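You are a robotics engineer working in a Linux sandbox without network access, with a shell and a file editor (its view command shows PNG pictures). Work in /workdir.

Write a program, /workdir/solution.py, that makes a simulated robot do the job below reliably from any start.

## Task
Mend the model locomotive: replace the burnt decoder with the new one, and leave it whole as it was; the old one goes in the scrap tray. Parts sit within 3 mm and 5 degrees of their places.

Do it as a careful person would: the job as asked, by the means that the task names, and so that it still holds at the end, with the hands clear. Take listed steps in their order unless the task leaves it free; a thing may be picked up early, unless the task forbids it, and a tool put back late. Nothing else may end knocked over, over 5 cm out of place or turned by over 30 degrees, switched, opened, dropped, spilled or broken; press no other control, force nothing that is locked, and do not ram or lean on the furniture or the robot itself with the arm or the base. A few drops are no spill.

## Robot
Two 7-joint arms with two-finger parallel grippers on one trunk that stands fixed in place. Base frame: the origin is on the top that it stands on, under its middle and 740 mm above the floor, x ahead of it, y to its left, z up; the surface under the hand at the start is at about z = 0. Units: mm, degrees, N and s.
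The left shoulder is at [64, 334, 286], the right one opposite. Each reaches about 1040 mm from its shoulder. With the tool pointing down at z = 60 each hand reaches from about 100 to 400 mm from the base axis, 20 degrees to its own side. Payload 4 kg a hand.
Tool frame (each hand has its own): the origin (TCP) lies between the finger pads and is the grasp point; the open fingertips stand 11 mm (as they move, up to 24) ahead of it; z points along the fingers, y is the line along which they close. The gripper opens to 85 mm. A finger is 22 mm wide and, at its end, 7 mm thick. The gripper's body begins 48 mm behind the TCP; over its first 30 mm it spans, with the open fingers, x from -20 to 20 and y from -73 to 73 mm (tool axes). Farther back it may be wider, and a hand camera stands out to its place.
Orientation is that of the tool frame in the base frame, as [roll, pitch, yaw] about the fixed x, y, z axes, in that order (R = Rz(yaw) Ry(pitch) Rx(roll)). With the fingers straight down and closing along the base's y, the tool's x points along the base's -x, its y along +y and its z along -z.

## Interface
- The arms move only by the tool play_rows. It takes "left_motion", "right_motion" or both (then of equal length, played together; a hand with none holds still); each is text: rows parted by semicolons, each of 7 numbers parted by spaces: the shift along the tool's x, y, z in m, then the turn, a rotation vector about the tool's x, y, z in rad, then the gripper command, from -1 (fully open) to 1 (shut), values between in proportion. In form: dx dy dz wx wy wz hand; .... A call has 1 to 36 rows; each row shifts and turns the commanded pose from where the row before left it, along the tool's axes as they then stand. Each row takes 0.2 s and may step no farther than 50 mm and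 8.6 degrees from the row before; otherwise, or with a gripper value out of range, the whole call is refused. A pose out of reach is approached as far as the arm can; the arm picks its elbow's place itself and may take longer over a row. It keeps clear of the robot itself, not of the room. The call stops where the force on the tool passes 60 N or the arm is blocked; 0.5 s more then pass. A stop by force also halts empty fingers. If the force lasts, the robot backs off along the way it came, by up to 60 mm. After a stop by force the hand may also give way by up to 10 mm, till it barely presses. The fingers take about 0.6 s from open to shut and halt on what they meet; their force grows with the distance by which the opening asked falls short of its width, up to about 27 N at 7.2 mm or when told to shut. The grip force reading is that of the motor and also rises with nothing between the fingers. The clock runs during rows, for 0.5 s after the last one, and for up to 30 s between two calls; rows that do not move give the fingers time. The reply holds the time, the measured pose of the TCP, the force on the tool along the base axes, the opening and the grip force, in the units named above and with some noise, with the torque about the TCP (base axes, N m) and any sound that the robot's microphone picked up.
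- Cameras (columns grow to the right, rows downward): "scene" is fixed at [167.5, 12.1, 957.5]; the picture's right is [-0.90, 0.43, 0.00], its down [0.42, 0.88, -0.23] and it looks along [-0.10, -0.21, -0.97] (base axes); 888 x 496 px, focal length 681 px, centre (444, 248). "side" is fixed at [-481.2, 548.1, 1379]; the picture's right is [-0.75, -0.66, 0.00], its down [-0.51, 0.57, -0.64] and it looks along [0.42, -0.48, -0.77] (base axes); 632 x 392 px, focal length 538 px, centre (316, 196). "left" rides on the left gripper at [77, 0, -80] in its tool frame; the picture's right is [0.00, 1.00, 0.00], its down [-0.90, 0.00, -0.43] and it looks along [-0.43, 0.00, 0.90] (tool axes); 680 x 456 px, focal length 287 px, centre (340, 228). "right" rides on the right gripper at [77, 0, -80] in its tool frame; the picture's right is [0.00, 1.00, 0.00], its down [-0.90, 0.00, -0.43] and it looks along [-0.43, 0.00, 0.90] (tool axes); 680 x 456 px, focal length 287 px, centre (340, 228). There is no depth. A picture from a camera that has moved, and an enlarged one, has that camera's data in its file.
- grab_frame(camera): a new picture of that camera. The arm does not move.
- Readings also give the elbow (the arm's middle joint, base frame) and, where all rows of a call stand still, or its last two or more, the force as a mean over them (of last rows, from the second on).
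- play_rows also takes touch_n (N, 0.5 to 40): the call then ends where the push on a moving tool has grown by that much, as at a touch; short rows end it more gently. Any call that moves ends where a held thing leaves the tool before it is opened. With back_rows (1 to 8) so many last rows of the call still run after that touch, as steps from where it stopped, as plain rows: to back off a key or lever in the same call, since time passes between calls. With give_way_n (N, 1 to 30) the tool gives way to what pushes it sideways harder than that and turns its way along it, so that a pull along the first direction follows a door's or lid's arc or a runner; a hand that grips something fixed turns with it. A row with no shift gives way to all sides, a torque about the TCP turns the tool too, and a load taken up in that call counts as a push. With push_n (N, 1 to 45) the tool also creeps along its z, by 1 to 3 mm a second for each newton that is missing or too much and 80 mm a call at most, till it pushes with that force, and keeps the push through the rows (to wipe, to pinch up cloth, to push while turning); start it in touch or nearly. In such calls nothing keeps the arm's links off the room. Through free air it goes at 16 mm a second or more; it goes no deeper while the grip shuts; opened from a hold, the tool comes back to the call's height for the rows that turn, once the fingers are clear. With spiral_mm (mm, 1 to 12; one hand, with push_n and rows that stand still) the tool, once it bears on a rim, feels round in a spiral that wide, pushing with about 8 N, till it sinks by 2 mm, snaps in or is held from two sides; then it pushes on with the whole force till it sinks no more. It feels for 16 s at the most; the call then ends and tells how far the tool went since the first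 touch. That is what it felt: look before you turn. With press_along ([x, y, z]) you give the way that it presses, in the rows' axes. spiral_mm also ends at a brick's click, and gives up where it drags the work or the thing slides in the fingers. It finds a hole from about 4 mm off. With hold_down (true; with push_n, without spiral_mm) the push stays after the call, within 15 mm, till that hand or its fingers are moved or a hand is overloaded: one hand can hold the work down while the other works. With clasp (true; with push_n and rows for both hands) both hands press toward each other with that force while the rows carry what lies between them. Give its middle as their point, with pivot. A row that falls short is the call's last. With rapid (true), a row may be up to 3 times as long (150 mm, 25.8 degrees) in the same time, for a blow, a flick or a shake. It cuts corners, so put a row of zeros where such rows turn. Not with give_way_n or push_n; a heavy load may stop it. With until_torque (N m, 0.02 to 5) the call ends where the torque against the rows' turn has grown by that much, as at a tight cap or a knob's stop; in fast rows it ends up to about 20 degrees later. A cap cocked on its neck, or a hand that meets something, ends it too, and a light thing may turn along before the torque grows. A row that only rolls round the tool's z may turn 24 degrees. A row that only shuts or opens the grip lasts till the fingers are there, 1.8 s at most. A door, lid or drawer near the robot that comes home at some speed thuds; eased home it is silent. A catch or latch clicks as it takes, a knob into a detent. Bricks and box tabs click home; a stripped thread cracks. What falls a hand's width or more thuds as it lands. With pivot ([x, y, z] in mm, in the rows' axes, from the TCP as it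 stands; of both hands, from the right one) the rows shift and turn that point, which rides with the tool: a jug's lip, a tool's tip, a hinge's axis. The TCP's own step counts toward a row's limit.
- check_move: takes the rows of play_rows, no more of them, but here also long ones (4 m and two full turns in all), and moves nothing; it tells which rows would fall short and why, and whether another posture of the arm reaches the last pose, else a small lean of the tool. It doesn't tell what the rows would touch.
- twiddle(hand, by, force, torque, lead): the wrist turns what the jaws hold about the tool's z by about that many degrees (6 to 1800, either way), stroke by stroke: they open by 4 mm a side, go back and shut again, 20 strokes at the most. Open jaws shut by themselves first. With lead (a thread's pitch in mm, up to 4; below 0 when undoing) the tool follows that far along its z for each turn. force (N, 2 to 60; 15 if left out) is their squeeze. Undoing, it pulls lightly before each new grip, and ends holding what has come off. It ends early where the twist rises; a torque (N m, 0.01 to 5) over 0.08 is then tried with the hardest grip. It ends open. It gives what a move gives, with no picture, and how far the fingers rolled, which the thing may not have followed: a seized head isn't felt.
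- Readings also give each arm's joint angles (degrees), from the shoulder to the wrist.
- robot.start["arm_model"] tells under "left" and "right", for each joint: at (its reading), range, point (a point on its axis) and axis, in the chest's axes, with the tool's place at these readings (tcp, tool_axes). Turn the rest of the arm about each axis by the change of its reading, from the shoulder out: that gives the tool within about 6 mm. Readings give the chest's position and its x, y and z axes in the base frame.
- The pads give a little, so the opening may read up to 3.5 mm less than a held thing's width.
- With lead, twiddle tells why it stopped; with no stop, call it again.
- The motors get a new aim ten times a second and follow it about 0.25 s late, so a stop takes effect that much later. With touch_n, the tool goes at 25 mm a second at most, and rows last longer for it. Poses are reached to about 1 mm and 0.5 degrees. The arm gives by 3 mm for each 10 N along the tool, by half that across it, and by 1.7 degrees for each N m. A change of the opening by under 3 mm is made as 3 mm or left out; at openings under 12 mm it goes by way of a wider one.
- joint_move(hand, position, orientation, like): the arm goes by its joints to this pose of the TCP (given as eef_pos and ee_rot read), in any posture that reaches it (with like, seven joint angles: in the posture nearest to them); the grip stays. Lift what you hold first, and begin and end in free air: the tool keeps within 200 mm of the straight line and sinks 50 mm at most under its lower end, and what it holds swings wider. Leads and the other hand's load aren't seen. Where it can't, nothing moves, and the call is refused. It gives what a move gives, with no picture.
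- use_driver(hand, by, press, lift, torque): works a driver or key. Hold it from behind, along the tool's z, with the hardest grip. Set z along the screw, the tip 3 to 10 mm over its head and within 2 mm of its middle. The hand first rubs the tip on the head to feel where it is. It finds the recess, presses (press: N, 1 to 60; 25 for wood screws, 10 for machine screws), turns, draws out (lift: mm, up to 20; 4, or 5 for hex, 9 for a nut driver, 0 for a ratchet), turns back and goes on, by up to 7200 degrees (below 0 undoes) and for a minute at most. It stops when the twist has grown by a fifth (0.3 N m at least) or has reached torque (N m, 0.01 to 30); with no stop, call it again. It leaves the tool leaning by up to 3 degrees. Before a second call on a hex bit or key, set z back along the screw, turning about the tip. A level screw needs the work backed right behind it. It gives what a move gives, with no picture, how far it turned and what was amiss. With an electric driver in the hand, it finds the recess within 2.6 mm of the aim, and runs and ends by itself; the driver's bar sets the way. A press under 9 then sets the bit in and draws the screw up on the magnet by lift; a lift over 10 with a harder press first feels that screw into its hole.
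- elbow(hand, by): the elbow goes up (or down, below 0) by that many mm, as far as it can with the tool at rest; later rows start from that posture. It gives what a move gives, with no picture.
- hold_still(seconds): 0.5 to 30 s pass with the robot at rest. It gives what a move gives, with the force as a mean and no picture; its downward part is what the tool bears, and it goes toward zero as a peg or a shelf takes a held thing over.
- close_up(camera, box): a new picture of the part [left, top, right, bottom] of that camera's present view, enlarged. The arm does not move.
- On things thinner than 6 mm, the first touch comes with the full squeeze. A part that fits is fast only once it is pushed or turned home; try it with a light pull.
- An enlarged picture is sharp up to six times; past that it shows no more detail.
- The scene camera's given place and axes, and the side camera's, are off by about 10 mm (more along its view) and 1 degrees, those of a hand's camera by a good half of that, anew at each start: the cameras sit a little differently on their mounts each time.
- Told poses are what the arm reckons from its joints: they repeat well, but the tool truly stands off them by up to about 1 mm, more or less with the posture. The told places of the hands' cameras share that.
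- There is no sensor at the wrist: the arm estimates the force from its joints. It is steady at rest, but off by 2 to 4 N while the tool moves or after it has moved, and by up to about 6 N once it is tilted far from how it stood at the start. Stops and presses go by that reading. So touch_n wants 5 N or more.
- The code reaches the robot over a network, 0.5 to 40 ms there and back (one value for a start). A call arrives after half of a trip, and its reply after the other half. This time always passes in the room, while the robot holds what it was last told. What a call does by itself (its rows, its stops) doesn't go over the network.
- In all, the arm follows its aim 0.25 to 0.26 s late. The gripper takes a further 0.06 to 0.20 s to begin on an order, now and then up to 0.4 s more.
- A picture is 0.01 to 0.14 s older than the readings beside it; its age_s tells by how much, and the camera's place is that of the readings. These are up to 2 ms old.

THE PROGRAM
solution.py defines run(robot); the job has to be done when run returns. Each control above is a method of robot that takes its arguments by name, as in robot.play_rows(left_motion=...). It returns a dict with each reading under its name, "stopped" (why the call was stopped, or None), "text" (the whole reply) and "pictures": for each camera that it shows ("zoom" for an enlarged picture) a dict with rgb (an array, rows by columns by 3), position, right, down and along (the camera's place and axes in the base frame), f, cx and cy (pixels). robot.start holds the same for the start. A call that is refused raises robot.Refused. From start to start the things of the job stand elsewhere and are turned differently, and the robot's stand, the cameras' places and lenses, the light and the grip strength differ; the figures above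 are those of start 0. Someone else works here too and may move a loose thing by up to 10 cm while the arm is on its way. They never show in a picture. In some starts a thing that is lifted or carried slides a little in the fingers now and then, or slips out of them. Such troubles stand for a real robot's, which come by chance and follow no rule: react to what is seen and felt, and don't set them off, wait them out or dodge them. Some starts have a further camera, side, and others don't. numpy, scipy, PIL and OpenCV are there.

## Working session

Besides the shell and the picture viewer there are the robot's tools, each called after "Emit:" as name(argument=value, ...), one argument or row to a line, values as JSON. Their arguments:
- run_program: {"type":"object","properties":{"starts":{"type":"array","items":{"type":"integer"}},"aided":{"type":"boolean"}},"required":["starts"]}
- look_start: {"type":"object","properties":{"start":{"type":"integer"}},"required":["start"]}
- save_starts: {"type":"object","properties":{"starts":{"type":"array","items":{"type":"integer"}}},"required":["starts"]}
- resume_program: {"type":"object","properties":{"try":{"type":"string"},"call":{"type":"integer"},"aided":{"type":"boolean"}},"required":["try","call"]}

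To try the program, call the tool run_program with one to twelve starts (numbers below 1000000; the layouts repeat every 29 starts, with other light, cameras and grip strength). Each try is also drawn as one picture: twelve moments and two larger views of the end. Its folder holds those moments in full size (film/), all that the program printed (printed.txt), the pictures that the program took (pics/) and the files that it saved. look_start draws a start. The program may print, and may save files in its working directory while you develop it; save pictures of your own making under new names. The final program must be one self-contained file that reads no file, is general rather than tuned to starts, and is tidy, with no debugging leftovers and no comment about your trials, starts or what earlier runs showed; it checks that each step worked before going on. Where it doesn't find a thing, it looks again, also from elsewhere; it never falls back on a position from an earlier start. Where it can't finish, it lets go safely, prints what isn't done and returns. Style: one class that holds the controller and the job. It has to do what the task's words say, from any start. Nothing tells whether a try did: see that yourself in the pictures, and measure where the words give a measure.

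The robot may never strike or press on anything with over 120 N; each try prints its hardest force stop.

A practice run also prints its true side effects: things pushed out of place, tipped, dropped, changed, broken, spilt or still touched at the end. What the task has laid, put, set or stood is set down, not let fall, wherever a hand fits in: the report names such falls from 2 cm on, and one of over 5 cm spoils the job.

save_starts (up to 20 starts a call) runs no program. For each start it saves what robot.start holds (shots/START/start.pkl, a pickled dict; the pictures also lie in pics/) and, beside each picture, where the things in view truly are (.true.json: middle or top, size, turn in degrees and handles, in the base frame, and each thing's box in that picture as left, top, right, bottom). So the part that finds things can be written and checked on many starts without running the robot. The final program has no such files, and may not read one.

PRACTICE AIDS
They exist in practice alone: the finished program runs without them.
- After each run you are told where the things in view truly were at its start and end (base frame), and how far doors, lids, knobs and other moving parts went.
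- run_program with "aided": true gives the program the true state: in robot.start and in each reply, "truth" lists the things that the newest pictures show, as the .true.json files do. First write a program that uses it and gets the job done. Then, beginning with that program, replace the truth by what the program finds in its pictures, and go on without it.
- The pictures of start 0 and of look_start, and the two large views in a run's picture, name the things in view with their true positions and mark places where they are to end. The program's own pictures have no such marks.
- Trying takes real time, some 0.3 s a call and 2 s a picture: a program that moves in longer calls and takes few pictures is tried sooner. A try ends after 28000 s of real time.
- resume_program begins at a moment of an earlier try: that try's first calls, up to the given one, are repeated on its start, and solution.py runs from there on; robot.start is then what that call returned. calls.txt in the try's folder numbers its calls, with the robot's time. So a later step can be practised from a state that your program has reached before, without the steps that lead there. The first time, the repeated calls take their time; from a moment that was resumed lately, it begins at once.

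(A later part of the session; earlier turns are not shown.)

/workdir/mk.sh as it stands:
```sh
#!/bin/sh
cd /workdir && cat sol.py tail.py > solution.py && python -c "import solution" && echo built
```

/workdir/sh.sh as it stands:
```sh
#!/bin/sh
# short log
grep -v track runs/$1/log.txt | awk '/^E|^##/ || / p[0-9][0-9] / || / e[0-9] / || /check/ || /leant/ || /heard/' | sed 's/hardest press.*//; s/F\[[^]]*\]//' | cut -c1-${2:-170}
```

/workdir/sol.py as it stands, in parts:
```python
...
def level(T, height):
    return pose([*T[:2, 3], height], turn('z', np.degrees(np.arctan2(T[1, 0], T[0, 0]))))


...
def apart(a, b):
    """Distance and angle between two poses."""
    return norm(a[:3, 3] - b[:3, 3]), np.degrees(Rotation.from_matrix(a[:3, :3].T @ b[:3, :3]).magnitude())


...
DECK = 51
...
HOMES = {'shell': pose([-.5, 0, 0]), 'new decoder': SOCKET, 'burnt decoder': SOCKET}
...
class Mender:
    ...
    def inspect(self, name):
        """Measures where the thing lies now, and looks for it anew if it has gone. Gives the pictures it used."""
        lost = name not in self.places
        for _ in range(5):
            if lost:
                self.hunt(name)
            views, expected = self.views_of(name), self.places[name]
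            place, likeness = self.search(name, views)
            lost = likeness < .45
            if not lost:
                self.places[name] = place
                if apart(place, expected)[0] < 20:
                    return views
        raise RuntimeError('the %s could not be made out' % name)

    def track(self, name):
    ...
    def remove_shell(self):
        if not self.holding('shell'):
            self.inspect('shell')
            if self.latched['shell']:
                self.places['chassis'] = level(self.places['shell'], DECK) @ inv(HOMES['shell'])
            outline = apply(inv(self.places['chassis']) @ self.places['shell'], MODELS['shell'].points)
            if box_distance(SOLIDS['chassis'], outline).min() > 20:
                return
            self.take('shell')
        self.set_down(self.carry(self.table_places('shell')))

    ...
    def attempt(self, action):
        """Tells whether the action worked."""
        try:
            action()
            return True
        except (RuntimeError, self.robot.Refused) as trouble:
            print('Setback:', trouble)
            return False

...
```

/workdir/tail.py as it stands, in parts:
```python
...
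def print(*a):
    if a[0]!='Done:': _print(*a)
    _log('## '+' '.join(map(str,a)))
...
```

```bash
cd /workdir; python - <<'E'
s=open('sol.py').read()
old='''            if not lost:
                self.places[name] = place
                if apart(place, expected)[0] < 20:
'''
new='''            if not lost:
                self.places[name] = place
                if name == 'shell' and self.latched[name]:
                    self.places['chassis'] = level(place, DECK) @ inv(HOMES[name])
                if apart(place, expected)[0] < 20:
'''
assert old in s; s=s.replace(old,new)
old='''            if self.latched['shell']:
                self.places['chassis'] = level(self.places['shell'], DECK) @ inv(HOMES['shell'])
'''
assert old in s; s=s.replace(old,'')
old='''        """Measures where the thing lies now, and looks for it anew if it has gone. Gives the pictures it used."""
'''
new='''        """Measures where the thing lies now, and looks for it anew if it has gone. Gives the pictures it used.

        A shell that is clipped on also tells where the chassis under it stands.
        """
'''
assert old in s; s=s.replace(old,new)
open('sol.py','w').write(s)
E
cp sol.py sol_j.py; ./mk.sh
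# how far the final shell measurements lay from the deck, over all logged runs
grep -h -B8 "Done: putting the shell back" runs/0[5-7]*/log.txt | grep "search shell" | sed 's/.*search shell \[\([^]]*\)\].*/\1/' | python -c "
import sys,numpy as np
a=np.array([l.split() for l in sys.stdin],float); print(len(a),a[:,2].min(),a[:,2].max(),abs(a[:,3:5]).max())"
./sh.sh 074_start296 | sed -n '/Done: putting the burnt/,/Done: plugging/p' | cut -c1-150 | grep -v check | head -30
```

```text
built
99 50.6 51.9 0.6
## Done: putting the burnt decoder in the scrap tray
E21 search new decoder [39.2 -240.2 7.9 -1.3 1.6 47.2] v[21] like 0.82 cpu 2 truth [41.0, -241.0, 10.0] y47.0 t0
## pick new decoder w30 tool [37 -237 29 -178 11 137]
110   t173 p35 [37.1 -237.2 53.9] [-178.3 11.5 137.4]  w42.0 e64/572  
E24 grip new decoder [42.8 -240.4 39.9 2.8 -0.5 47.1] v[24] in hand [0.9 1.1 21.8 12.9 0.9 89.6] truth [41.0, -240.0, 41.0] y46.0 t1
160   t203 p17 [227.7 -44.1 66.5] [-179.2 12.9 164.5]  w30.0 e24/645  
E25 grip new decoder [232.0 -44.3 45.2 0.0 -0.0 74.9] v[25] in hand [0.6 1.3 21.7 12.9 0.9 89.6] truth [231.0, -44.0, 46.0] y74.0 t2
175   t219 p14 [232.7 -42.0 109.5] [179.9 0.0 -105.6]  w54.0 e8/655  
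E26 search new decoder [231.6 -44.3 10.1 -1.1 -0.4 74.0] v[26, 27] like 0.90 cpu 4 truth [231.0, -45.0, 10.0] y74.0 t0
## pick new decoder w18 tool [231 -44 32 179 -0 74]
180   t230 p26 [231.3 -43.3 55.9] [178.8 -0.3 74.0]  w30.0 e-133/600  
181   t232 e1 [230.8 -44.5 55.9] [178.7 -0.2 74.0]  w30.0 e-60/625  left hand out of reach, approached as far as the arm can: row 1
E29 grip new decoder [231.1 -45.4 39.8 -0.4 0.1 73.8] v[30] in hand [-0.2 0.4 22.0 -0.2 -0.1 0.2] truth [231.0, -45.0, 40.0] y74.0 t1
193   t249 p32 [181.5 -223.1 145.7] [179.9 -0.6 -89.8]  w17.9 e58/590  
E30 board chassis [180.0 -219.8 50.4 0.0 -0.1 -90.1] v[31] share 0.99 truth [180.0, -221.0, 46.0] y-90.0 t0
E31 grip new decoder [181.6 -221.6 124.8 -0.7 -1.2 -90.3] v[32] in hand [-1.7 -0.1 20.9 -0.6 0.6 0.5] truth [181.0, -222.0, 124.0] y-90.0 t1
E32 grip new decoder [180.3 -240.2 91.6 0.3 -0.2 -89.7] v[33] in hand [-1.6 -0.1 21.0 -0.6 0.6 0.5] truth [180.0, -240.0, 91.0] y-89.0 t1
200   t256 p11 [179.6 -242.2 92.2] [-179.1 0.4 -89.3]  w17.9 e56/556 T6 stopped in row 8 (left hand): the force on the tool changed by as much as was 
201   t262 p3 [180.4 -243.4 85.5] [-179.4 0.0 -89.8]  w17.9 e56/554  the left tool went since the first touch: [0.9, -1.1, -6.0] | heard: snap | stopp
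209   t274 p14 [179.8 -245.4 165.9] [-179.9 0.0 0.5]  w54.0 e-1/587  
213   t277 p14 [184.7 -223.2 165.4] [-179.8 0.1 -89.8]  w54.0 e56/594  
E33 search new decoder [180.7 -241.9 64.9 -0.8 -0.5 -89.6] v[34, 35] like 0.89 cpu 5 truth [180.0, -242.0, 64.0] y-90.0 t0
E34 board chassis [180.9 -221.4 51.3 -0.2 -0.5 -90.1] v[34, 35] share 0.93 truth [180.0, -222.0, 46.0] y-90.0 t0
## Done: plugging the new decoder in
```

Emit:
run_program(
  starts=[304,305,306,307,308,309,310,311],
  aided=true,
)

```text
start 304: the program ran to its end; ended at 306 s after 222 calls; force stops 0; side effects: none; picture: runs/075_start304/film.png
truly, at the start (base frame, mm): new decoder middle [42.0, -239.0, 10.0], turned 141.0 degrees; locomotive shell middle [180.0, -220.0, 79.0], turned -90.0 degrees; scrap top [81.0, -107.0, 4.0], turned -1.0 degrees; locomotive leaflet middle [381.0, -215.0, 133.0], turned -87.0 degrees; locomotive chassis middle [180.0, -220.0, 46.0], turned -90.0 degrees; wiring chart middle [469.0, 295.0, 145.0], turned -90.0 degrees
truly, at the end (base frame, mm): new decoder middle [180.0, -239.0, 64.0], turned -90.0 degrees; locomotive shell middle [180.0, -219.0, 79.0], turned -89.0 degrees; burnt decoder middle [82.0, -106.0, 14.0], turned -91.0 degrees; scrap top [81.0, -107.0, 4.0], turned -1.0 degrees; locomotive chassis middle [180.0, -219.0, 46.0], turned -90.0 degrees; locomotive leaflet middle [381.0, -215.0, 133.0], turned -87.0 degrees; antistatic pad middle [160.0, -55.0, 6.0], turned -90.0 degrees; scrap tray middle [81.0, -107.0, 11.0], turned -1.0 degrees; blue plug middle [179.0, 80.0, 7.0], turned -90.0 degrees
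Setback: the shell is not where it was
calls 222 checks 68 pics 47 sim 306 real 784 cpu 85 elbow [-83. 512.] [ 93. 692.]

start 305: the program ran to its end; ended at 297 s after 198 calls; force stops 0; side effects: none; picture: runs/075_start305/film.png
truly, at the start (base frame, mm): new decoder middle [98.0, -66.0, 10.0], turned 88.0 degrees; locomotive shell middle [180.0, -220.0, 79.0], turned -90.0 degrees; scrap top [70.0, -163.0, 4.0], turned -99.0 degrees; locomotive leaflet middle [406.0, -173.0, 133.0], turned -89.0 degrees; locomotive chassis middle [180.0, -220.0, 46.0], turned -90.0 degrees
truly, at the end (base frame, mm): new decoder middle [180.0, -241.0, 64.0], turned -90.0 degrees; locomotive shell middle [180.0, -220.0, 79.0], turned -90.0 degrees; burnt decoder middle [70.0, -164.0, 14.0], turned -129.0 degrees; scrap top [70.0, -163.0, 4.0], turned -99.0 degrees; locomotive chassis middle [180.0, -220.0, 46.0], turned -90.0 degrees; locomotive leaflet middle [406.0, -173.0, 133.0], turned -89.0 degrees; antistatic pad middle [160.0, -55.0, 6.0], turned -90.0 degrees; scrap tray middle [70.0, -163.0, 11.0], turned -99.0 degrees; blue plug middle [179.0, 80.0, 7.0], turned -90.0 degrees
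calls 198 checks 58 pics 42 sim 297 real 793 cpu 86 elbow [-105.  555.] [ 44. 694.]

start 306: the program ran to its end; ended at 330 s after 230 calls; force stops 0; side effects: none; picture: runs/075_start306/film.png
truly, at the start (base frame, mm): new decoder middle [134.0, -8.0, 8.0], turned -116.0 degrees; locomotive shell middle [180.0, -219.0, 79.0], turned -90.0 degrees; scrap top [66.0, -175.0, 4.0], turned -88.0 degrees; locomotive leaflet middle [355.0, -241.0, 133.0], turned -98.0 degrees; locomotive chassis middle [180.0, -220.0, 46.0], turned -90.0 degrees; scrap tray middle [66.0, -175.0, 11.0], turned -88.0 degrees; wiring chart middle [469.0, 295.0, 145.0], turned -90.0 degrees
truly, at the end (base frame, mm): new decoder middle [181.0, -240.0, 64.0], turned -90.0 degrees; locomotive shell middle [181.0, -219.0, 79.0], turned -90.0 degrees; burnt decoder middle [68.0, -175.0, 14.0], turned -147.0 degrees; scrap top [67.0, -175.0, 4.0], turned -88.0 degrees; locomotive chassis middle [181.0, -220.0, 46.0], turned -90.0 degrees; locomotive leaflet middle [355.0, -241.0, 133.0], turned -98.0 degrees; scrap tray middle [67.0, -175.0, 11.0], turned -88.0 degrees; antistatic pad middle [176.0, -34.0, 6.0], turned -76.0 degrees; blue plug middle [178.0, 80.0, 7.0], turned -90.0 degrees
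calls 230 checks 71 pics 46 sim 330 real 827 cpu 95 elbow [-95. 545.] [ 33. 681.]

start 307: the program ran to its end; ended at 285 s after 202 calls; force stops 0; side effects: none; picture: runs/075_start307/film.png
truly, at the start (base frame, mm): new decoder middle [257.0, -197.0, 10.0], turned -23.0 degrees; locomotive shell middle [180.0, -220.0, 79.0], turned -90.0 degrees; scrap top [68.0, -171.0, 4.0], turned -131.0 degrees; locomotive leaflet middle [400.0, -289.0, 133.0], turned -88.0 degrees; locomotive chassis middle [180.0, -220.0, 46.0], turned -90.0 degrees
truly, at the end (base frame, mm): new decoder middle [179.0, -240.0, 64.0], turned -90.0 degrees; locomotive shell middle [179.0, -220.0, 79.0], turned -90.0 degrees; burnt decoder middle [68.0, -171.0, 14.0], turned -42.0 degrees; scrap top [68.0, -171.0, 4.0], turned -131.0 degrees; locomotive chassis middle [179.0, -220.0, 46.0], turned -90.0 degrees; antistatic pad middle [160.0, -55.0, 6.0], turned -90.0 degrees; scrap tray middle [68.0, -171.0, 11.0], turned -131.0 degrees; locomotive leaflet middle [400.0, -289.0, 133.0], turned -88.0 degrees; blue plug middle [179.0, 80.0, 7.0], turned -90.0 degrees
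calls 202 checks 58 pics 41 sim 285 real 748 cpu 82 elbow [-82. 558.] [ 46. 692.]

start 308: the program ran to its end; ended at 290 s after 208 calls; force stops 0; side effects: none; picture: runs/075_start308/film.png
truly, at the start (base frame, mm): new decoder middle [244.0, -43.0, 10.0], turned -99.0 degrees; locomotive shell middle [180.0, -220.0, 79.0], turned -90.0 degrees; scrap top [75.0, -176.0, 4.0], turned 55.0 degrees; locomotive leaflet middle [412.0, -281.0, 133.0], turned -86.0 degrees; wiring chart middle [469.0, 295.0, 145.0], turned -90.0 degrees; locomotive chassis middle [180.0, -220.0, 46.0], turned -90.0 degrees
truly, at the end (base frame, mm): new decoder middle [181.0, -240.0, 64.0], turned -90.0 degrees; locomotive shell middle [181.0, -219.0, 79.0], turned -90.0 degrees; burnt decoder middle [78.0, -176.0, 14.0], turned -35.0 degrees; scrap top [75.0, -176.0, 4.0], turned 55.0 degrees; locomotive chassis middle [181.0, -220.0, 46.0], turned -90.0 degrees; scrap tray middle [75.0, -176.0, 11.0], turned 55.0 degrees; antistatic pad middle [160.0, -55.0, 6.0], turned -90.0 degrees; locomotive leaflet middle [412.0, -281.0, 133.0], turned -86.0 degrees; blue plug middle [179.0, 80.0, 7.0], turned -90.0 degrees
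calls 208 checks 60 pics 41 sim 290 real 779 cpu 80 elbow [-46. 562.] [ 77. 692.]

start 309: the program ran to its end; ended at 295 s after 192 calls; force stops 0; side effects: none; picture: runs/075_start309/film.png
truly, at the start (base frame, mm): new decoder middle [151.0, -94.0, 15.0], turned 57.0 degrees; locomotive shell middle [180.0, -219.0, 79.0], turned -90.0 degrees; scrap top [92.0, -195.0, 4.0], turned 175.0 degrees; locomotive leaflet middle [403.0, -278.0, 133.0], turned -85.0 degrees; locomotive chassis middle [180.0, -220.0, 46.0], turned -90.0 degrees; wiring chart middle [469.0, 295.0, 145.0], turned -90.0 degrees; scrap tray middle [92.0, -195.0, 11.0], turned 175.0 degrees
truly, at the end (base frame, mm): new decoder middle [180.0, -240.0, 64.0], turned -90.0 degrees; locomotive shell middle [181.0, -219.0, 79.0], turned -90.0 degrees; burnt decoder middle [93.0, -196.0, 14.0], turned 26.0 degrees; scrap top [92.0, -195.0, 4.0], turned 175.0 degrees; locomotive chassis middle [181.0, -220.0, 46.0], turned -90.0 degrees; scrap tray middle [92.0, -195.0, 11.0], turned 175.0 degrees; antistatic pad middle [160.0, -53.0, 6.0], turned -90.0 degrees; locomotive leaflet middle [403.0, -278.0, 133.0], turned -85.0 degrees; blue plug middle [178.0, 80.0, 7.0], turned -90.0 degrees
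calls 192 checks 58 pics 42 sim 295 real 776 cpu 87 elbow [-67. 533.] [ 92. 693.]

start 310: the program ran to its end; ended at 317 s after 211 calls; force stops 0; side effects: none; picture: runs/075_start310/film.png
truly, at the start (base frame, mm): new decoder middle [220.0, -34.0, 10.0], turned -7.0 degrees; locomotive shell middle [180.0, -219.0, 79.0], turned -90.0 degrees; scrap top [80.0, -215.0, 4.0], turned -22.0 degrees; locomotive leaflet middle [405.0, -231.0, 133.0], turned -82.0 degrees; locomotive chassis middle [180.0, -220.0, 46.0], turned -90.0 degrees; scrap tray middle [80.0, -215.0, 11.0], turned -22.0 degrees; wiring chart middle [469.0, 295.0, 145.0], turned -90.0 degrees
truly, at the end (base frame, mm): new decoder middle [180.0, -240.0, 64.0], turned -90.0 degrees; locomotive shell middle [180.0, -220.0, 79.0], turned -90.0 degrees; burnt decoder middle [85.0, -207.0, 14.0], turned 38.0 degrees; scrap top [80.0, -215.0, 4.0], turned -22.0 degrees; locomotive chassis middle [180.0, -220.0, 46.0], turned -90.0 degrees; locomotive leaflet middle [405.0, -231.0, 133.0], turned -82.0 degrees; antistatic pad middle [160.0, -55.0, 6.0], turned -90.0 degrees; scrap tray middle [80.0, -215.0, 11.0], turned -22.0 degrees; blue plug middle [178.0, 80.0, 7.0], turned -90.0 degrees
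calls 211 checks 66 pics 46 sim 317 real 830 cpu 102 elbow [-100.  551.] [ 29. 693.]

start 311: the program ran to its end; ended at 286 s after 204 calls; force stops 0; side effects: none; picture: runs/075_start311/film.png
truly, at the start (base frame, mm): new decoder middle [236.0, -132.0, 10.0], turned 66.0 degrees; locomotive shell middle [180.0, -219.0, 79.0], turned -90.0 degrees; scrap top [65.0, -125.0, 4.0], turned 98.0 degrees; locomotive leaflet middle [407.0, -174.0, 133.0], turned -86.0 degrees; locomotive chassis middle [180.0, -220.0, 46.0], turned -90.0 degrees
truly, at the end (base frame, mm): new decoder middle [179.0, -240.0, 64.0], turned -90.0 degrees; locomotive shell middle [179.0, -220.0, 79.0], turned -90.0 degrees; burnt decoder middle [66.0, -125.0, 14.0], turned -82.0 degrees; scrap top [65.0, -125.0, 4.0], turned 98.0 degrees; locomotive chassis middle [179.0, -220.0, 46.0], turned -90.0 degrees; locomotive leaflet middle [407.0, -174.0, 133.0], turned -86.0 degrees; antistatic pad middle [160.0, -55.0, 6.0], turned -90.0 degrees; scrap tray middle [65.0, -125.0, 11.0], turned 98.0 degrees; blue plug middle [178.0, 80.0, 7.0], turned -90.0 degrees
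calls 204 checks 61 pics 43 sim 286 real 766 cpu 80 elbow [-141.  561.] [ 74. 693.]
```

```bash
cd /workdir; grep -h -c "heard: snap" runs/075_*/log.txt | tr '\n' ' '; grep -c "## Done" runs/075_*/log.txt | cut -d: -f2 | tr '\n' ' '; echo; grep "flat pad" runs/075_start306/log.txt | cut -c1-160; grep -h "flat pad" runs/*_start16/log.txt runs/*_start277/log.txt | cut -c1-160;  ./sh.sh 075_start304 | grep -B5 -A6 Setback | cut -c1-170
```

```text
2 2 2 2 2 2 2 2 6 6 6 6 6 6 6 6 
E5 flat pad [178.0 -34.0 0.0 0.0 0.0 104.0] v[0, 1, 2] True truth [176.0, -34.0, 6.0] y-76.0 t0
E5 flat pad [178.0 -34.0 0.0 0.0 0.0 106.0] v[0, 1, 2] True truth [176.0, -34.0, 6.0] y-76.0 t0
E5 flat pad [178.0 -34.0 0.0 0.0 0.0 106.0] v[0, 1, 2] True truth [176.0, -34.0, 6.0] y-76.0 t0
E5 flat pad [178.0 -34.0 0.0 0.0 0.0 106.0] v[0, 1, 2] True truth [176.0, -34.0, 6.0] y-76.0 t0
E5 flat pad [178.0 -34.0 0.0 0.0 0.0 106.0] v[0, 1, 2] True truth [176.0, -34.0, 6.0] y-76.0 t0
E5 flat pad [176.0 -34.0 0.0 0.0 0.0 104.0] v[0, 1, 2] True truth [176.0, -34.0, 6.0] y-76.0 t0
E30 board chassis [179.4 -219.1 51.2 -0.1 -0.1 -89.6] v[30, 31] share 0.85 truth [180.0, -219.0, 46.0] y-90.0 t0
## Done: plugging the new decoder in
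157   t227 p14 [152.6 26.8 149.0] [180.0 0.0 -44.2]  w54.0 e-25/692  
E31 search shell [142.9 27.3 0.2 -0.3 -0.1 0.0] v[32, 33] like 0.90 cpu 4 truth [144.0, 27.0, 29.0] y0.0 t0
## pick shell w38 tool [146 27 27 180 -0 0]
## Setback: the shell is not where it was
173   t243 p14 [151.3 27.0 147.8] [-179.9 0.0 -89.9]  w54.0 e-11/692  
E33 search shell [201.8 18.0 0.3 1.6 -0.3 2.7] v[35, 36] like 0.83 cpu 5 truth [202.0, 16.0, 29.0] y3.0 t0
181   t253 p14 [209.9 17.3 147.9] [179.7 0.0 0.0]  w54.0 e-62/681  
E34 search shell [201.3 16.9 0.3 0.9 0.1 2.9] v[37, 38] like 0.91 cpu 4 truth [202.0, 16.0, 29.0] y3.0 t0
## pick shell w38 tool [204 17 27 -179 0 3]
189   t265 p17 [204.8 16.0 27.0] [-179.6 0.4 2.9]  w50.0 e-63/625 T9 
```

```bash
cd /workdir; python - <<'E'
s=open('sol.py').read()
old='''        """Tells whether the action worked."""
        try:
            action()
            return True
        except (RuntimeError, self.robot.Refused) as trouble:
'''
new='''        """Tells whether the action worked. No failure ends the run, so that the hand can always let go safely."""
        try:
            action()
            return True
        except Exception as trouble:
'''
assert old in s; s=s.replace(old,new)
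open('sol.py','w').write(s)
E
cp sol.py sol_k.py; cp sol.py solution.py; python -c "import solution; print('ok')"; awk 'length>120' solution.py; python -m pyflakes solution.py 2>&1 | head; grep -n -i "truth\|open(\|pickle\|start [0-9]\|trial\b\|TODO\|debug" solution.py; grep -n "print(" solution.py; grep -n "#" solution.py | cut -c1-150; wc -l solution.py
python - <<'E'
import ast,re
s=open('/workdir/solution.py').read(); t=ast.parse(s)
names=[n.name for n in ast.walk(t) if isinstance(n,ast.FunctionDef)]+[x.id for n in t.body if isinstance(n,ast.Assign) for tg in n.targets for x in ast.walk(tg) if isinstance(x,ast.Name)]
print('unused:',[n for n in names if len(re.findall(r'\b'+n+r'\b',s))<2])
E
```

```text
ok
python3.13: No module named pyflakes
576:                    trial = nudged(T, step, axes)
577:                    score = self.likeness(thing, trial, views, 36)
579:                        best, T = score, trial
1384:            print('Setback:', trouble)
1397:                print('Done:', steps.pop(0)[0])
1409:            print('Not done:', '; '.join(title for title, _ in steps))
19:# Geometry
114:# The things and the hand
146:# Shell and chassis share one frame: the middle of the deck, x toward the nose. A decoder's x points to its orange end.
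177:    # Trunk, mast, the columns of the arms, and the space behind, which the arm can't reach without meeting the mast.
183:# Where the fingers may take a thing: (spot, how far the tips reach past it, heading, width, cost).
189:# How a thing is pressed home: from what height, with what force, and above what height a touch counts as one on a
190:# rim, for each go.
193:# What flat things look like from above: patches of (colour, height, x range, y range, weight), and yaws to try.
201:# Colours by their red-blue (a) and green (b) shares, once the picture is balanced on the table.
216:# The table in front of the robot in cells, and the places from which the left hand overlooks it.
225:# How much a thing may tilt in the hand to be pressed home: as it is taken, and after it has slid.
227:# One that has fallen over gets there by steps: these tilts are tried in turn for its next grasp.
229:# The poses in which the hands rest, each with a roomy posture of its arm.
316:    # Moving
417:    # Keeping clear
488:    # Pictures
681:    # Finding things
953:    # Planning
1067:        # Dragged sideways, a thing tends to roll over.
1082:    # Handling
1250:    # The job
1324:            # It must not go back to where it lay.
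1413 solution.py
unused: ['__init__']
```

Emit:
run_program(
  starts=[1003,2417,5120,13579,48211,90210],
  aided=false,
)

```text
start 1003: the program ran to its end; ended at 394 s after 274 calls; force stops 0; side effects: none; picture: runs/076_start1003/film.png
truly, at the start (base frame, mm): new decoder middle [257.0, -197.0, 10.0], turned -23.0 degrees; locomotive shell middle [180.0, -220.0, 79.0], turned -90.0 degrees; scrap top [68.0, -171.0, 4.0], turned -131.0 degrees; locomotive leaflet middle [400.0, -289.0, 133.0], turned -88.0 degrees; locomotive chassis middle [180.0, -220.0, 46.0], turned -90.0 degrees; scrap tray middle [68.0, -171.0, 11.0], turned -131.0 degrees; wiring chart middle [469.0, 295.0, 145.0], turned -90.0 degrees; antistatic pad middle [160.0, -55.0, 6.0], turned -90.0 degrees
truly, at the end (base frame, mm): new decoder middle [180.0, -239.0, 64.0], turned -91.0 degrees; locomotive shell middle [180.0, -218.0, 79.0], turned -91.0 degrees; burnt decoder middle [68.0, -171.0, 14.0], turned -42.0 degrees; scrap top [68.0, -171.0, 4.0], turned -131.0 degrees; locomotive chassis middle [180.0, -219.0, 46.0], turned -91.0 degrees; antistatic pad middle [160.0, -55.0, 6.0], turned -90.0 degrees; scrap tray middle [68.0, -171.0, 11.0], turned -131.0 degrees; locomotive leaflet middle [400.0, -289.0, 133.0], turned -88.0 degrees; blue plug middle [179.0, 80.0, 7.0], turned -90.0 degrees
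Done: parking the right arm
Done: finding the things
Done: taking the shell off
Done: putting the burnt decoder in the scrap tray
Setback: the new decoder is not where it was
Done: plugging the new decoder in
Done: putting the shell back on

start 2417: the program ran to its end; ended at 287 s after 205 calls; force stops 0; side effects: none; picture: runs/076_start2417/film.png
truly, at the start (base frame, mm): new decoder middle [47.0, -76.0, 10.0], turned -96.0 degrees; locomotive shell middle [180.0, -219.0, 79.0], turned -90.0 degrees; scrap top [90.0, -154.0, 4.0], turned -171.0 degrees; locomotive leaflet middle [373.0, -280.0, 133.0], turned -88.0 degrees; locomotive chassis middle [180.0, -220.0, 46.0], turned -90.0 degrees; scrap tray middle [90.0, -154.0, 11.0], turned -171.0 degrees; wiring chart middle [469.0, 295.0, 145.0], turned -90.0 degrees
truly, at the end (base frame, mm): new decoder middle [180.0, -242.0, 64.0], turned -90.0 degrees; locomotive shell middle [179.0, -221.0, 79.0], turned -90.0 degrees; burnt decoder middle [91.0, -154.0, 14.0], turned -50.0 degrees; scrap top [90.0, -154.0, 4.0], turned -171.0 degrees; locomotive chassis middle [179.0, -221.0, 46.0], turned -90.0 degrees; locomotive leaflet middle [373.0, -280.0, 133.0], turned -88.0 degrees; scrap tray middle [90.0, -154.0, 11.0], turned -171.0 degrees; antistatic pad middle [160.0, -55.0, 6.0], turned -90.0 degrees; blue plug middle [178.0, 80.0, 7.0], turned -90.0 degrees
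Done: parking the right arm
Done: finding the things
Done: taking the shell off
Done: putting the burnt decoder in the scrap tray
Done: plugging the new decoder in
Done: putting the shell back on

start 5120: the program ran to its end; ended at 352 s after 239 calls; force stops 0; side effects: none; picture: runs/076_start5120/film.png
truly, at the start (base frame, mm): new decoder middle [134.0, -8.0, 8.0], turned -116.0 degrees; locomotive shell middle [180.0, -220.0, 79.0], turned -90.0 degrees; scrap top [66.0, -175.0, 4.0], turned -88.0 degrees; locomotive leaflet middle [355.0, -241.0, 133.0], turned -98.0 degrees; locomotive chassis middle [180.0, -220.0, 46.0], turned -90.0 degrees; antistatic pad middle [176.0, -34.0, 6.0], turned -76.0 degrees; wiring chart middle [469.0, 295.0, 145.0], turned -90.0 degrees; blue plug middle [179.0, 80.0, 7.0], turned -90.0 degrees
truly, at the end (base frame, mm): new decoder middle [181.0, -242.0, 64.0], turned -90.0 degrees; locomotive shell middle [181.0, -221.0, 79.0], turned -90.0 degrees; burnt decoder middle [67.0, -176.0, 14.0], turned -146.0 degrees; scrap top [66.0, -175.0, 4.0], turned -88.0 degrees; locomotive chassis middle [181.0, -222.0, 46.0], turned -90.0 degrees; locomotive leaflet middle [355.0, -241.0, 133.0], turned -98.0 degrees; scrap tray middle [66.0, -175.0, 11.0], turned -88.0 degrees; antistatic pad middle [176.0, -34.0, 6.0], turned -76.0 degrees; blue plug middle [179.0, 80.0, 7.0], turned -90.0 degrees
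Done: parking the right arm
Done: finding the things
Done: taking the shell off
Done: putting the burnt decoder in the scrap tray
Done: plugging the new decoder in
Done: putting the shell back on

start 13579: the program ran to its end; ended at 321 s after 206 calls; force stops 0; side effects: none; picture: runs/076_start13579/film.png
truly, at the start (base frame, mm): new decoder middle [179.0, 19.0, 10.0], turned -151.0 degrees; locomotive shell middle [180.0, -220.0, 79.0], turned -90.0 degrees; scrap top [66.0, -117.0, 4.0], turned -175.0 degrees; locomotive leaflet middle [331.0, -276.0, 133.0], turned -90.0 degrees; locomotive chassis middle [180.0, -220.0, 46.0], turned -90.0 degrees; wiring chart middle [469.0, 295.0, 145.0], turned -90.0 degrees
truly, at the end (base frame, mm): new decoder middle [180.0, -240.0, 64.0], turned -90.0 degrees; locomotive shell middle [180.0, -220.0, 79.0], turned -90.0 degrees; burnt decoder middle [67.0, -117.0, 14.0], turned -85.0 degrees; scrap top [66.0, -117.0, 4.0], turned -175.0 degrees; locomotive chassis middle [180.0, -220.0, 46.0], turned -90.0 degrees; locomotive leaflet middle [331.0, -276.0, 133.0], turned -90.0 degrees; antistatic pad middle [160.0, -55.0, 6.0], turned -90.0 degrees; scrap tray middle [66.0, -117.0, 11.0], turned -175.0 degrees; blue plug middle [179.0, 80.0, 7.0], turned -90.0 degrees
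Done: parking the right arm
Done: finding the things
Done: taking the shell off
Done: putting the burnt decoder in the scrap tray
Done: plugging the new decoder in
Done: putting the shell back on

start 48211: the program ran to its end; ended at 282 s after 197 calls; force stops 0; side effects: none; picture: runs/076_start48211/film.png
truly, at the start (base frame, mm): new decoder middle [254.0, -288.0, 10.0], turned 112.0 degrees; locomotive shell middle [180.0, -220.0, 79.0], turned -90.0 degrees; scrap top [75.0, -128.0, 4.0], turned -82.0 degrees; locomotive leaflet middle [414.0, -275.0, 133.0], turned -93.0 degrees; locomotive chassis middle [180.0, -220.0, 46.0], turned -90.0 degrees; wiring chart middle [469.0, 295.0, 145.0], turned -90.0 degrees
truly, at the end (base frame, mm): new decoder middle [181.0, -240.0, 64.0], turned -90.0 degrees; locomotive shell middle [181.0, -219.0, 79.0], turned -90.0 degrees; burnt decoder middle [76.0, -129.0, 14.0], turned -81.0 degrees; scrap top [75.0, -128.0, 4.0], turned -82.0 degrees; locomotive chassis middle [181.0, -220.0, 46.0], turned -90.0 degrees; antistatic pad middle [160.0, -55.0, 6.0], turned -90.0 degrees; scrap tray middle [75.0, -128.0, 11.0], turned -82.0 degrees; locomotive leaflet middle [414.0, -275.0, 133.0], turned -93.0 degrees; blue plug middle [179.0, 80.0, 7.0], turned -90.0 degrees
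Done: parking the right arm
Done: finding the things
Done: taking the shell off
Done: putting the burnt decoder in the scrap tray
Done: plugging the new decoder in
Done: putting the shell back on

start 90210: the program ran to its end; ended at 357 s after 242 calls; force stops 0; side effects: none; picture: runs/076_start90210/film.png
truly, at the start (base frame, mm): new decoder middle [220.0, -34.0, 10.0], turned -7.0 degrees; locomotive shell middle [180.0, -219.0, 79.0], turned -90.0 degrees; scrap top [80.0, -215.0, 4.0], turned -22.0 degrees; locomotive leaflet middle [405.0, -231.0, 133.0], turned -82.0 degrees; locomotive chassis middle [180.0, -220.0, 46.0], turned -90.0 degrees; scrap tray middle [80.0, -215.0, 11.0], turned -22.0 degrees; wiring chart middle [469.0, 295.0, 145.0], turned -90.0 degrees; antistatic pad middle [160.0, -55.0, 6.0], turned -90.0 degrees
truly, at the end (base frame, mm): new decoder middle [180.0, -241.0, 64.0], turned -90.0 degrees; locomotive shell middle [180.0, -220.0, 79.0], turned -90.0 degrees; burnt decoder middle [84.0, -207.0, 14.0], turned 37.0 degrees; scrap top [80.0, -215.0, 4.0], turned -22.0 degrees; locomotive chassis middle [180.0, -220.0, 46.0], turned -90.0 degrees; locomotive leaflet middle [405.0, -231.0, 133.0], turned -82.0 degrees; antistatic pad middle [160.0, -55.0, 6.0], turned -90.0 degrees; scrap tray middle [80.0, -215.0, 11.0], turned -22.0 degrees; blue plug middle [178.0, 80.0, 7.0], turned -90.0 degrees
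Done: parking the right arm
Done: finding the things
Done: taking the shell off
Done: putting the burnt decoder in the scrap tray
Done: plugging the new decoder in
Setback: the shell has slid in the fingers
Done: putting the shell back on
```

Emit:
run_program(
  starts=[777,31415,27182,161803,654321,999001],
  aided=false,
)

```text
start 777: the program ran to its end; ended at 274 s after 193 calls; force stops 0; side effects: none; picture: runs/077_start777/film.png
truly, at the start (base frame, mm): new decoder middle [226.0, -75.0, 10.0], turned -133.0 degrees; locomotive shell middle [180.0, -220.0, 79.0], turned -90.0 degrees; scrap top [74.0, -160.0, 4.0], turned -180.0 degrees; locomotive leaflet middle [386.0, -172.0, 133.0], turned -89.0 degrees; locomotive chassis middle [180.0, -220.0, 46.0], turned -90.0 degrees; antistatic pad middle [160.0, -55.0, 6.0], turned -90.0 degrees; blue plug middle [179.0, 80.0, 7.0], turned -90.0 degrees
truly, at the end (base frame, mm): new decoder middle [180.0, -240.0, 64.0], turned -90.0 degrees; locomotive shell middle [180.0, -220.0, 79.0], turned -89.0 degrees; burnt decoder middle [75.0, -160.0, 14.0], turned -60.0 degrees; scrap top [74.0, -160.0, 4.0], turned -180.0 degrees; locomotive chassis middle [180.0, -220.0, 46.0], turned -90.0 degrees; locomotive leaflet middle [386.0, -172.0, 133.0], turned -89.0 degrees; antistatic pad middle [160.0, -55.0, 6.0], turned -90.0 degrees; scrap tray middle [74.0, -160.0, 11.0], turned -180.0 degrees; blue plug middle [179.0, 80.0, 7.0], turned -90.0 degrees
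Done: parking the right arm
Done: finding the things
Done: taking the shell off
Done: putting the burnt decoder in the scrap tray
Done: plugging the new decoder in
Done: putting the shell back on

start 31415: the program ran to its end; ended at 285 s after 200 calls; force stops 0; side effects: none; picture: runs/077_start31415/film.png
truly, at the start (base frame, mm): new decoder middle [245.0, -342.0, 10.0], turned -95.0 degrees; locomotive shell middle [180.0, -219.0, 79.0], turned -90.0 degrees; scrap top [72.0, -115.0, 4.0], turned 13.0 degrees; locomotive leaflet middle [419.0, -266.0, 133.0], turned -86.0 degrees; locomotive chassis middle [180.0, -220.0, 46.0], turned -90.0 degrees; wiring chart middle [469.0, 295.0, 145.0], turned -90.0 degrees
truly, at the end (base frame, mm): new decoder middle [180.0, -240.0, 64.0], turned -90.0 degrees; locomotive shell middle [180.0, -220.0, 79.0], turned -90.0 degrees; burnt decoder middle [73.0, -116.0, 14.0], turned -78.0 degrees; scrap top [72.0, -115.0, 4.0], turned 13.0 degrees; locomotive chassis middle [180.0, -220.0, 46.0], turned -90.0 degrees; antistatic pad middle [160.0, -55.0, 6.0], turned -90.0 degrees; scrap tray middle [72.0, -115.0, 11.0], turned 13.0 degrees; locomotive leaflet middle [419.0, -266.0, 133.0], turned -86.0 degrees; blue plug middle [178.0, 80.0, 7.0], turned -90.0 degrees
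Done: parking the right arm
Done: finding the things
Done: taking the shell off
Done: putting the burnt decoder in the scrap tray
Done: plugging the new decoder in
Done: putting the shell back on

start 27182: the program ran to its end; ended at 288 s after 202 calls; force stops 0; side effects: none; picture: runs/077_start27182/film.png
truly, at the start (base frame, mm): new decoder middle [255.0, -52.0, 10.0], turned -145.0 degrees; locomotive shell middle [180.0, -220.0, 79.0], turned -90.0 degrees; scrap top [64.0, -124.0, 4.0], turned 175.0 degrees; locomotive leaflet middle [405.0, -237.0, 133.0], turned -94.0 degrees; locomotive chassis middle [180.0, -220.0, 46.0], turned -90.0 degrees
truly, at the end (base frame, mm): new decoder middle [180.0, -239.0, 64.0], turned -90.0 degrees; locomotive shell middle [180.0, -219.0, 79.0], turned -90.0 degrees; burnt decoder middle [65.0, -124.0, 14.0], turned -95.0 degrees; scrap top [64.0, -124.0, 4.0], turned 175.0 degrees; locomotive chassis middle [180.0, -219.0, 46.0], turned -90.0 degrees; locomotive leaflet middle [405.0, -237.0, 133.0], turned -94.0 degrees; antistatic pad middle [160.0, -55.0, 6.0], turned -90.0 degrees; scrap tray middle [64.0, -124.0, 11.0], turned 175.0 degrees; blue plug middle [179.0, 80.0, 7.0], turned -90.0 degrees
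Done: parking the right arm
Done: finding the things
Done: taking the shell off
Done: putting the burnt decoder in the scrap tray
Done: plugging the new decoder in
Done: putting the shell back on

start 161803: the program ran to its end; ended at 341 s after 233 calls; force stops 0; side effects: none; picture: runs/077_start161803/film.png
truly, at the start (base frame, mm): new decoder middle [202.0, -92.0, 10.0], turned -51.0 degrees; locomotive shell middle [180.0, -220.0, 79.0], turned -90.0 degrees; scrap top [70.0, -130.0, 4.0], turned -120.0 degrees; locomotive leaflet middle [359.0, -312.0, 133.0], turned -89.0 degrees; locomotive chassis middle [180.0, -220.0, 46.0], turned -90.0 degrees
truly, at the end (base frame, mm): new decoder middle [181.0, -242.0, 64.0], turned -90.0 degrees; locomotive shell middle [181.0, -221.0, 79.0], turned -90.0 degrees; burnt decoder middle [71.0, -130.0, 14.0], turned -90.0 degrees; scrap top [70.0, -130.0, 4.0], turned -120.0 degrees; locomotive chassis middle [181.0, -222.0, 46.0], turned -90.0 degrees; locomotive leaflet middle [359.0, -312.0, 133.0], turned -89.0 degrees; antistatic pad middle [160.0, -55.0, 6.0], turned -90.0 degrees; scrap tray middle [70.0, -130.0, 11.0], turned -120.0 degrees
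Done: parking the right arm
Done: finding the things
Done: taking the shell off
Done: putting the burnt decoder in the scrap tray
Setback: stopped in row 9 (left hand): the held thing left the tool; the commanded pose is now the measured one
Done: plugging the new decoder in
Done: putting the shell back on

start 654321: the program ran to its end; ended at 280 s after 198 calls; force stops 0; side effects: none; picture: runs/077_start654321/film.png
truly, at the start (base frame, mm): new decoder middle [226.0, -75.0, 10.0], turned -133.0 degrees; locomotive shell middle [180.0, -220.0, 79.0], turned -90.0 degrees; scrap top [74.0, -160.0, 4.0], turned -180.0 degrees; locomotive leaflet middle [386.0, -172.0, 133.0], turned -89.0 degrees; wiring chart middle [469.0, 295.0, 145.0], turned -90.0 degrees
truly, at the end (base frame, mm): new decoder middle [180.0, -242.0, 64.0], turned -91.0 degrees; locomotive shell middle [180.0, -221.0, 79.0], turned -91.0 degrees; burnt decoder middle [76.0, -159.0, 14.0], turned -59.0 degrees; scrap top [74.0, -160.0, 4.0], turned -180.0 degrees; locomotive chassis middle [180.0, -222.0, 46.0], turned -91.0 degrees; locomotive leaflet middle [386.0, -172.0, 133.0], turned -89.0 degrees; scrap tray middle [74.0, -160.0, 11.0], turned -180.0 degrees; antistatic pad middle [160.0, -55.0, 6.0], turned -90.0 degrees; blue plug middle [179.0, 80.0, 7.0], turned -90.0 degrees
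Done: parking the right arm
Done: finding the things
Done: taking the shell off
Done: putting the burnt decoder in the scrap tray
Done: plugging the new decoder in
Done: putting the shell back on

start 999001: the program ran to its end; ended at 296 s after 196 calls; force stops 0; side effects: none; picture: runs/077_start999001/film.png
truly, at the start (base frame, mm): new decoder middle [255.0, -52.0, 10.0], turned -145.0 degrees; locomotive shell middle [180.0, -220.0, 79.0], turned -90.0 degrees; scrap top [64.0, -124.0, 4.0], turned 175.0 degrees; locomotive leaflet middle [405.0, -237.0, 133.0], turned -94.0 degrees; locomotive chassis middle [180.0, -220.0, 46.0], turned -90.0 degrees
truly, at the end (base frame, mm): new decoder middle [180.0, -240.0, 64.0], turned -90.0 degrees; locomotive shell middle [180.0, -219.0, 79.0], turned -90.0 degrees; burnt decoder middle [65.0, -123.0, 14.0], turned -94.0 degrees; scrap top [64.0, -124.0, 4.0], turned 175.0 degrees; locomotive chassis middle [180.0, -220.0, 46.0], turned -90.0 degrees; locomotive leaflet middle [405.0, -237.0, 133.0], turned -94.0 degrees; antistatic pad middle [160.0, -55.0, 6.0], turned -90.0 degrees; scrap tray middle [64.0, -124.0, 11.0], turned 175.0 degrees; blue plug middle [179.0, 80.0, 7.0], turned -90.0 degrees
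Done: parking the right arm
Done: finding the things
Done: taking the shell off
Done: putting the burnt decoder in the scrap tray
Done: plugging the new decoder in
Done: putting the shell back on
```

View /workdir/runs/076_start90210/film.png

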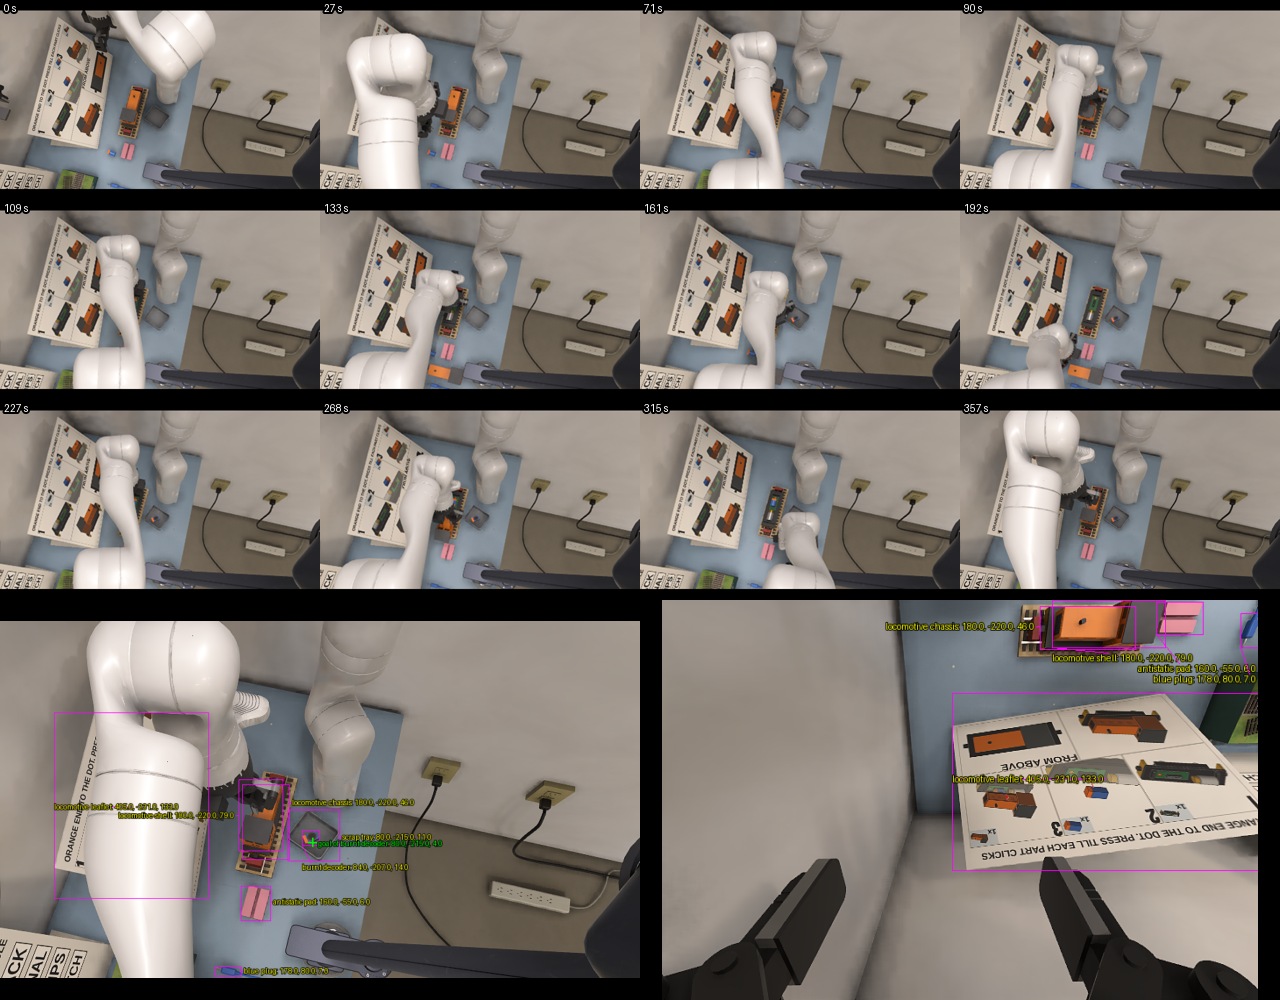

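View /workdir/runs/077_start161803/film.png

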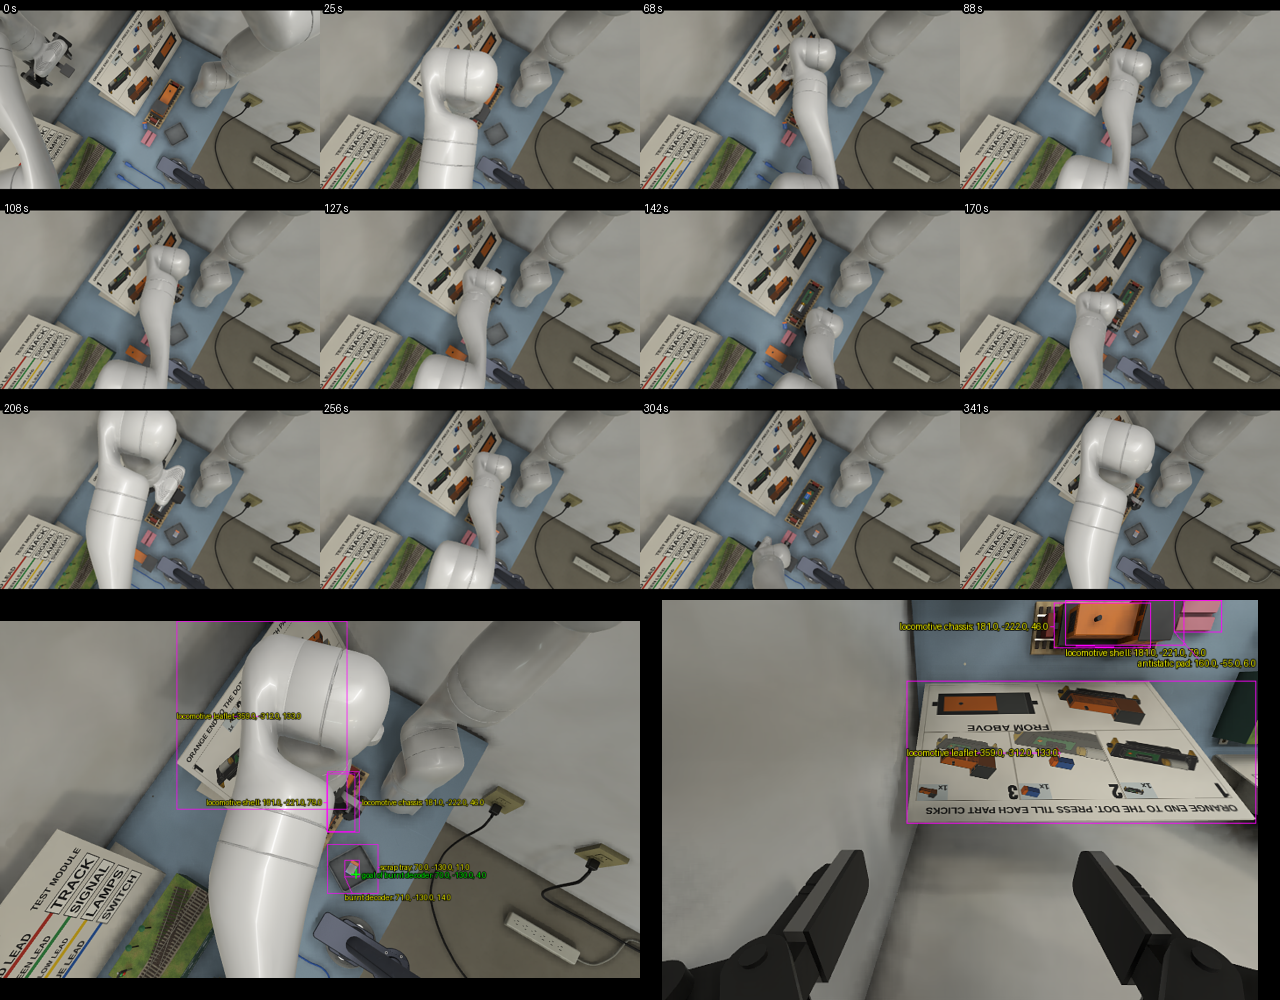

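```bash
cd /workdir; cmp sol.py solution.py && echo "solution.py is the final program"; tail -5 solution.py
```

```text
solution.py is the final program
            print('Not done:', '; '.join(title for title, _ in steps))


def run(robot):
    Mender(robot).run()
```

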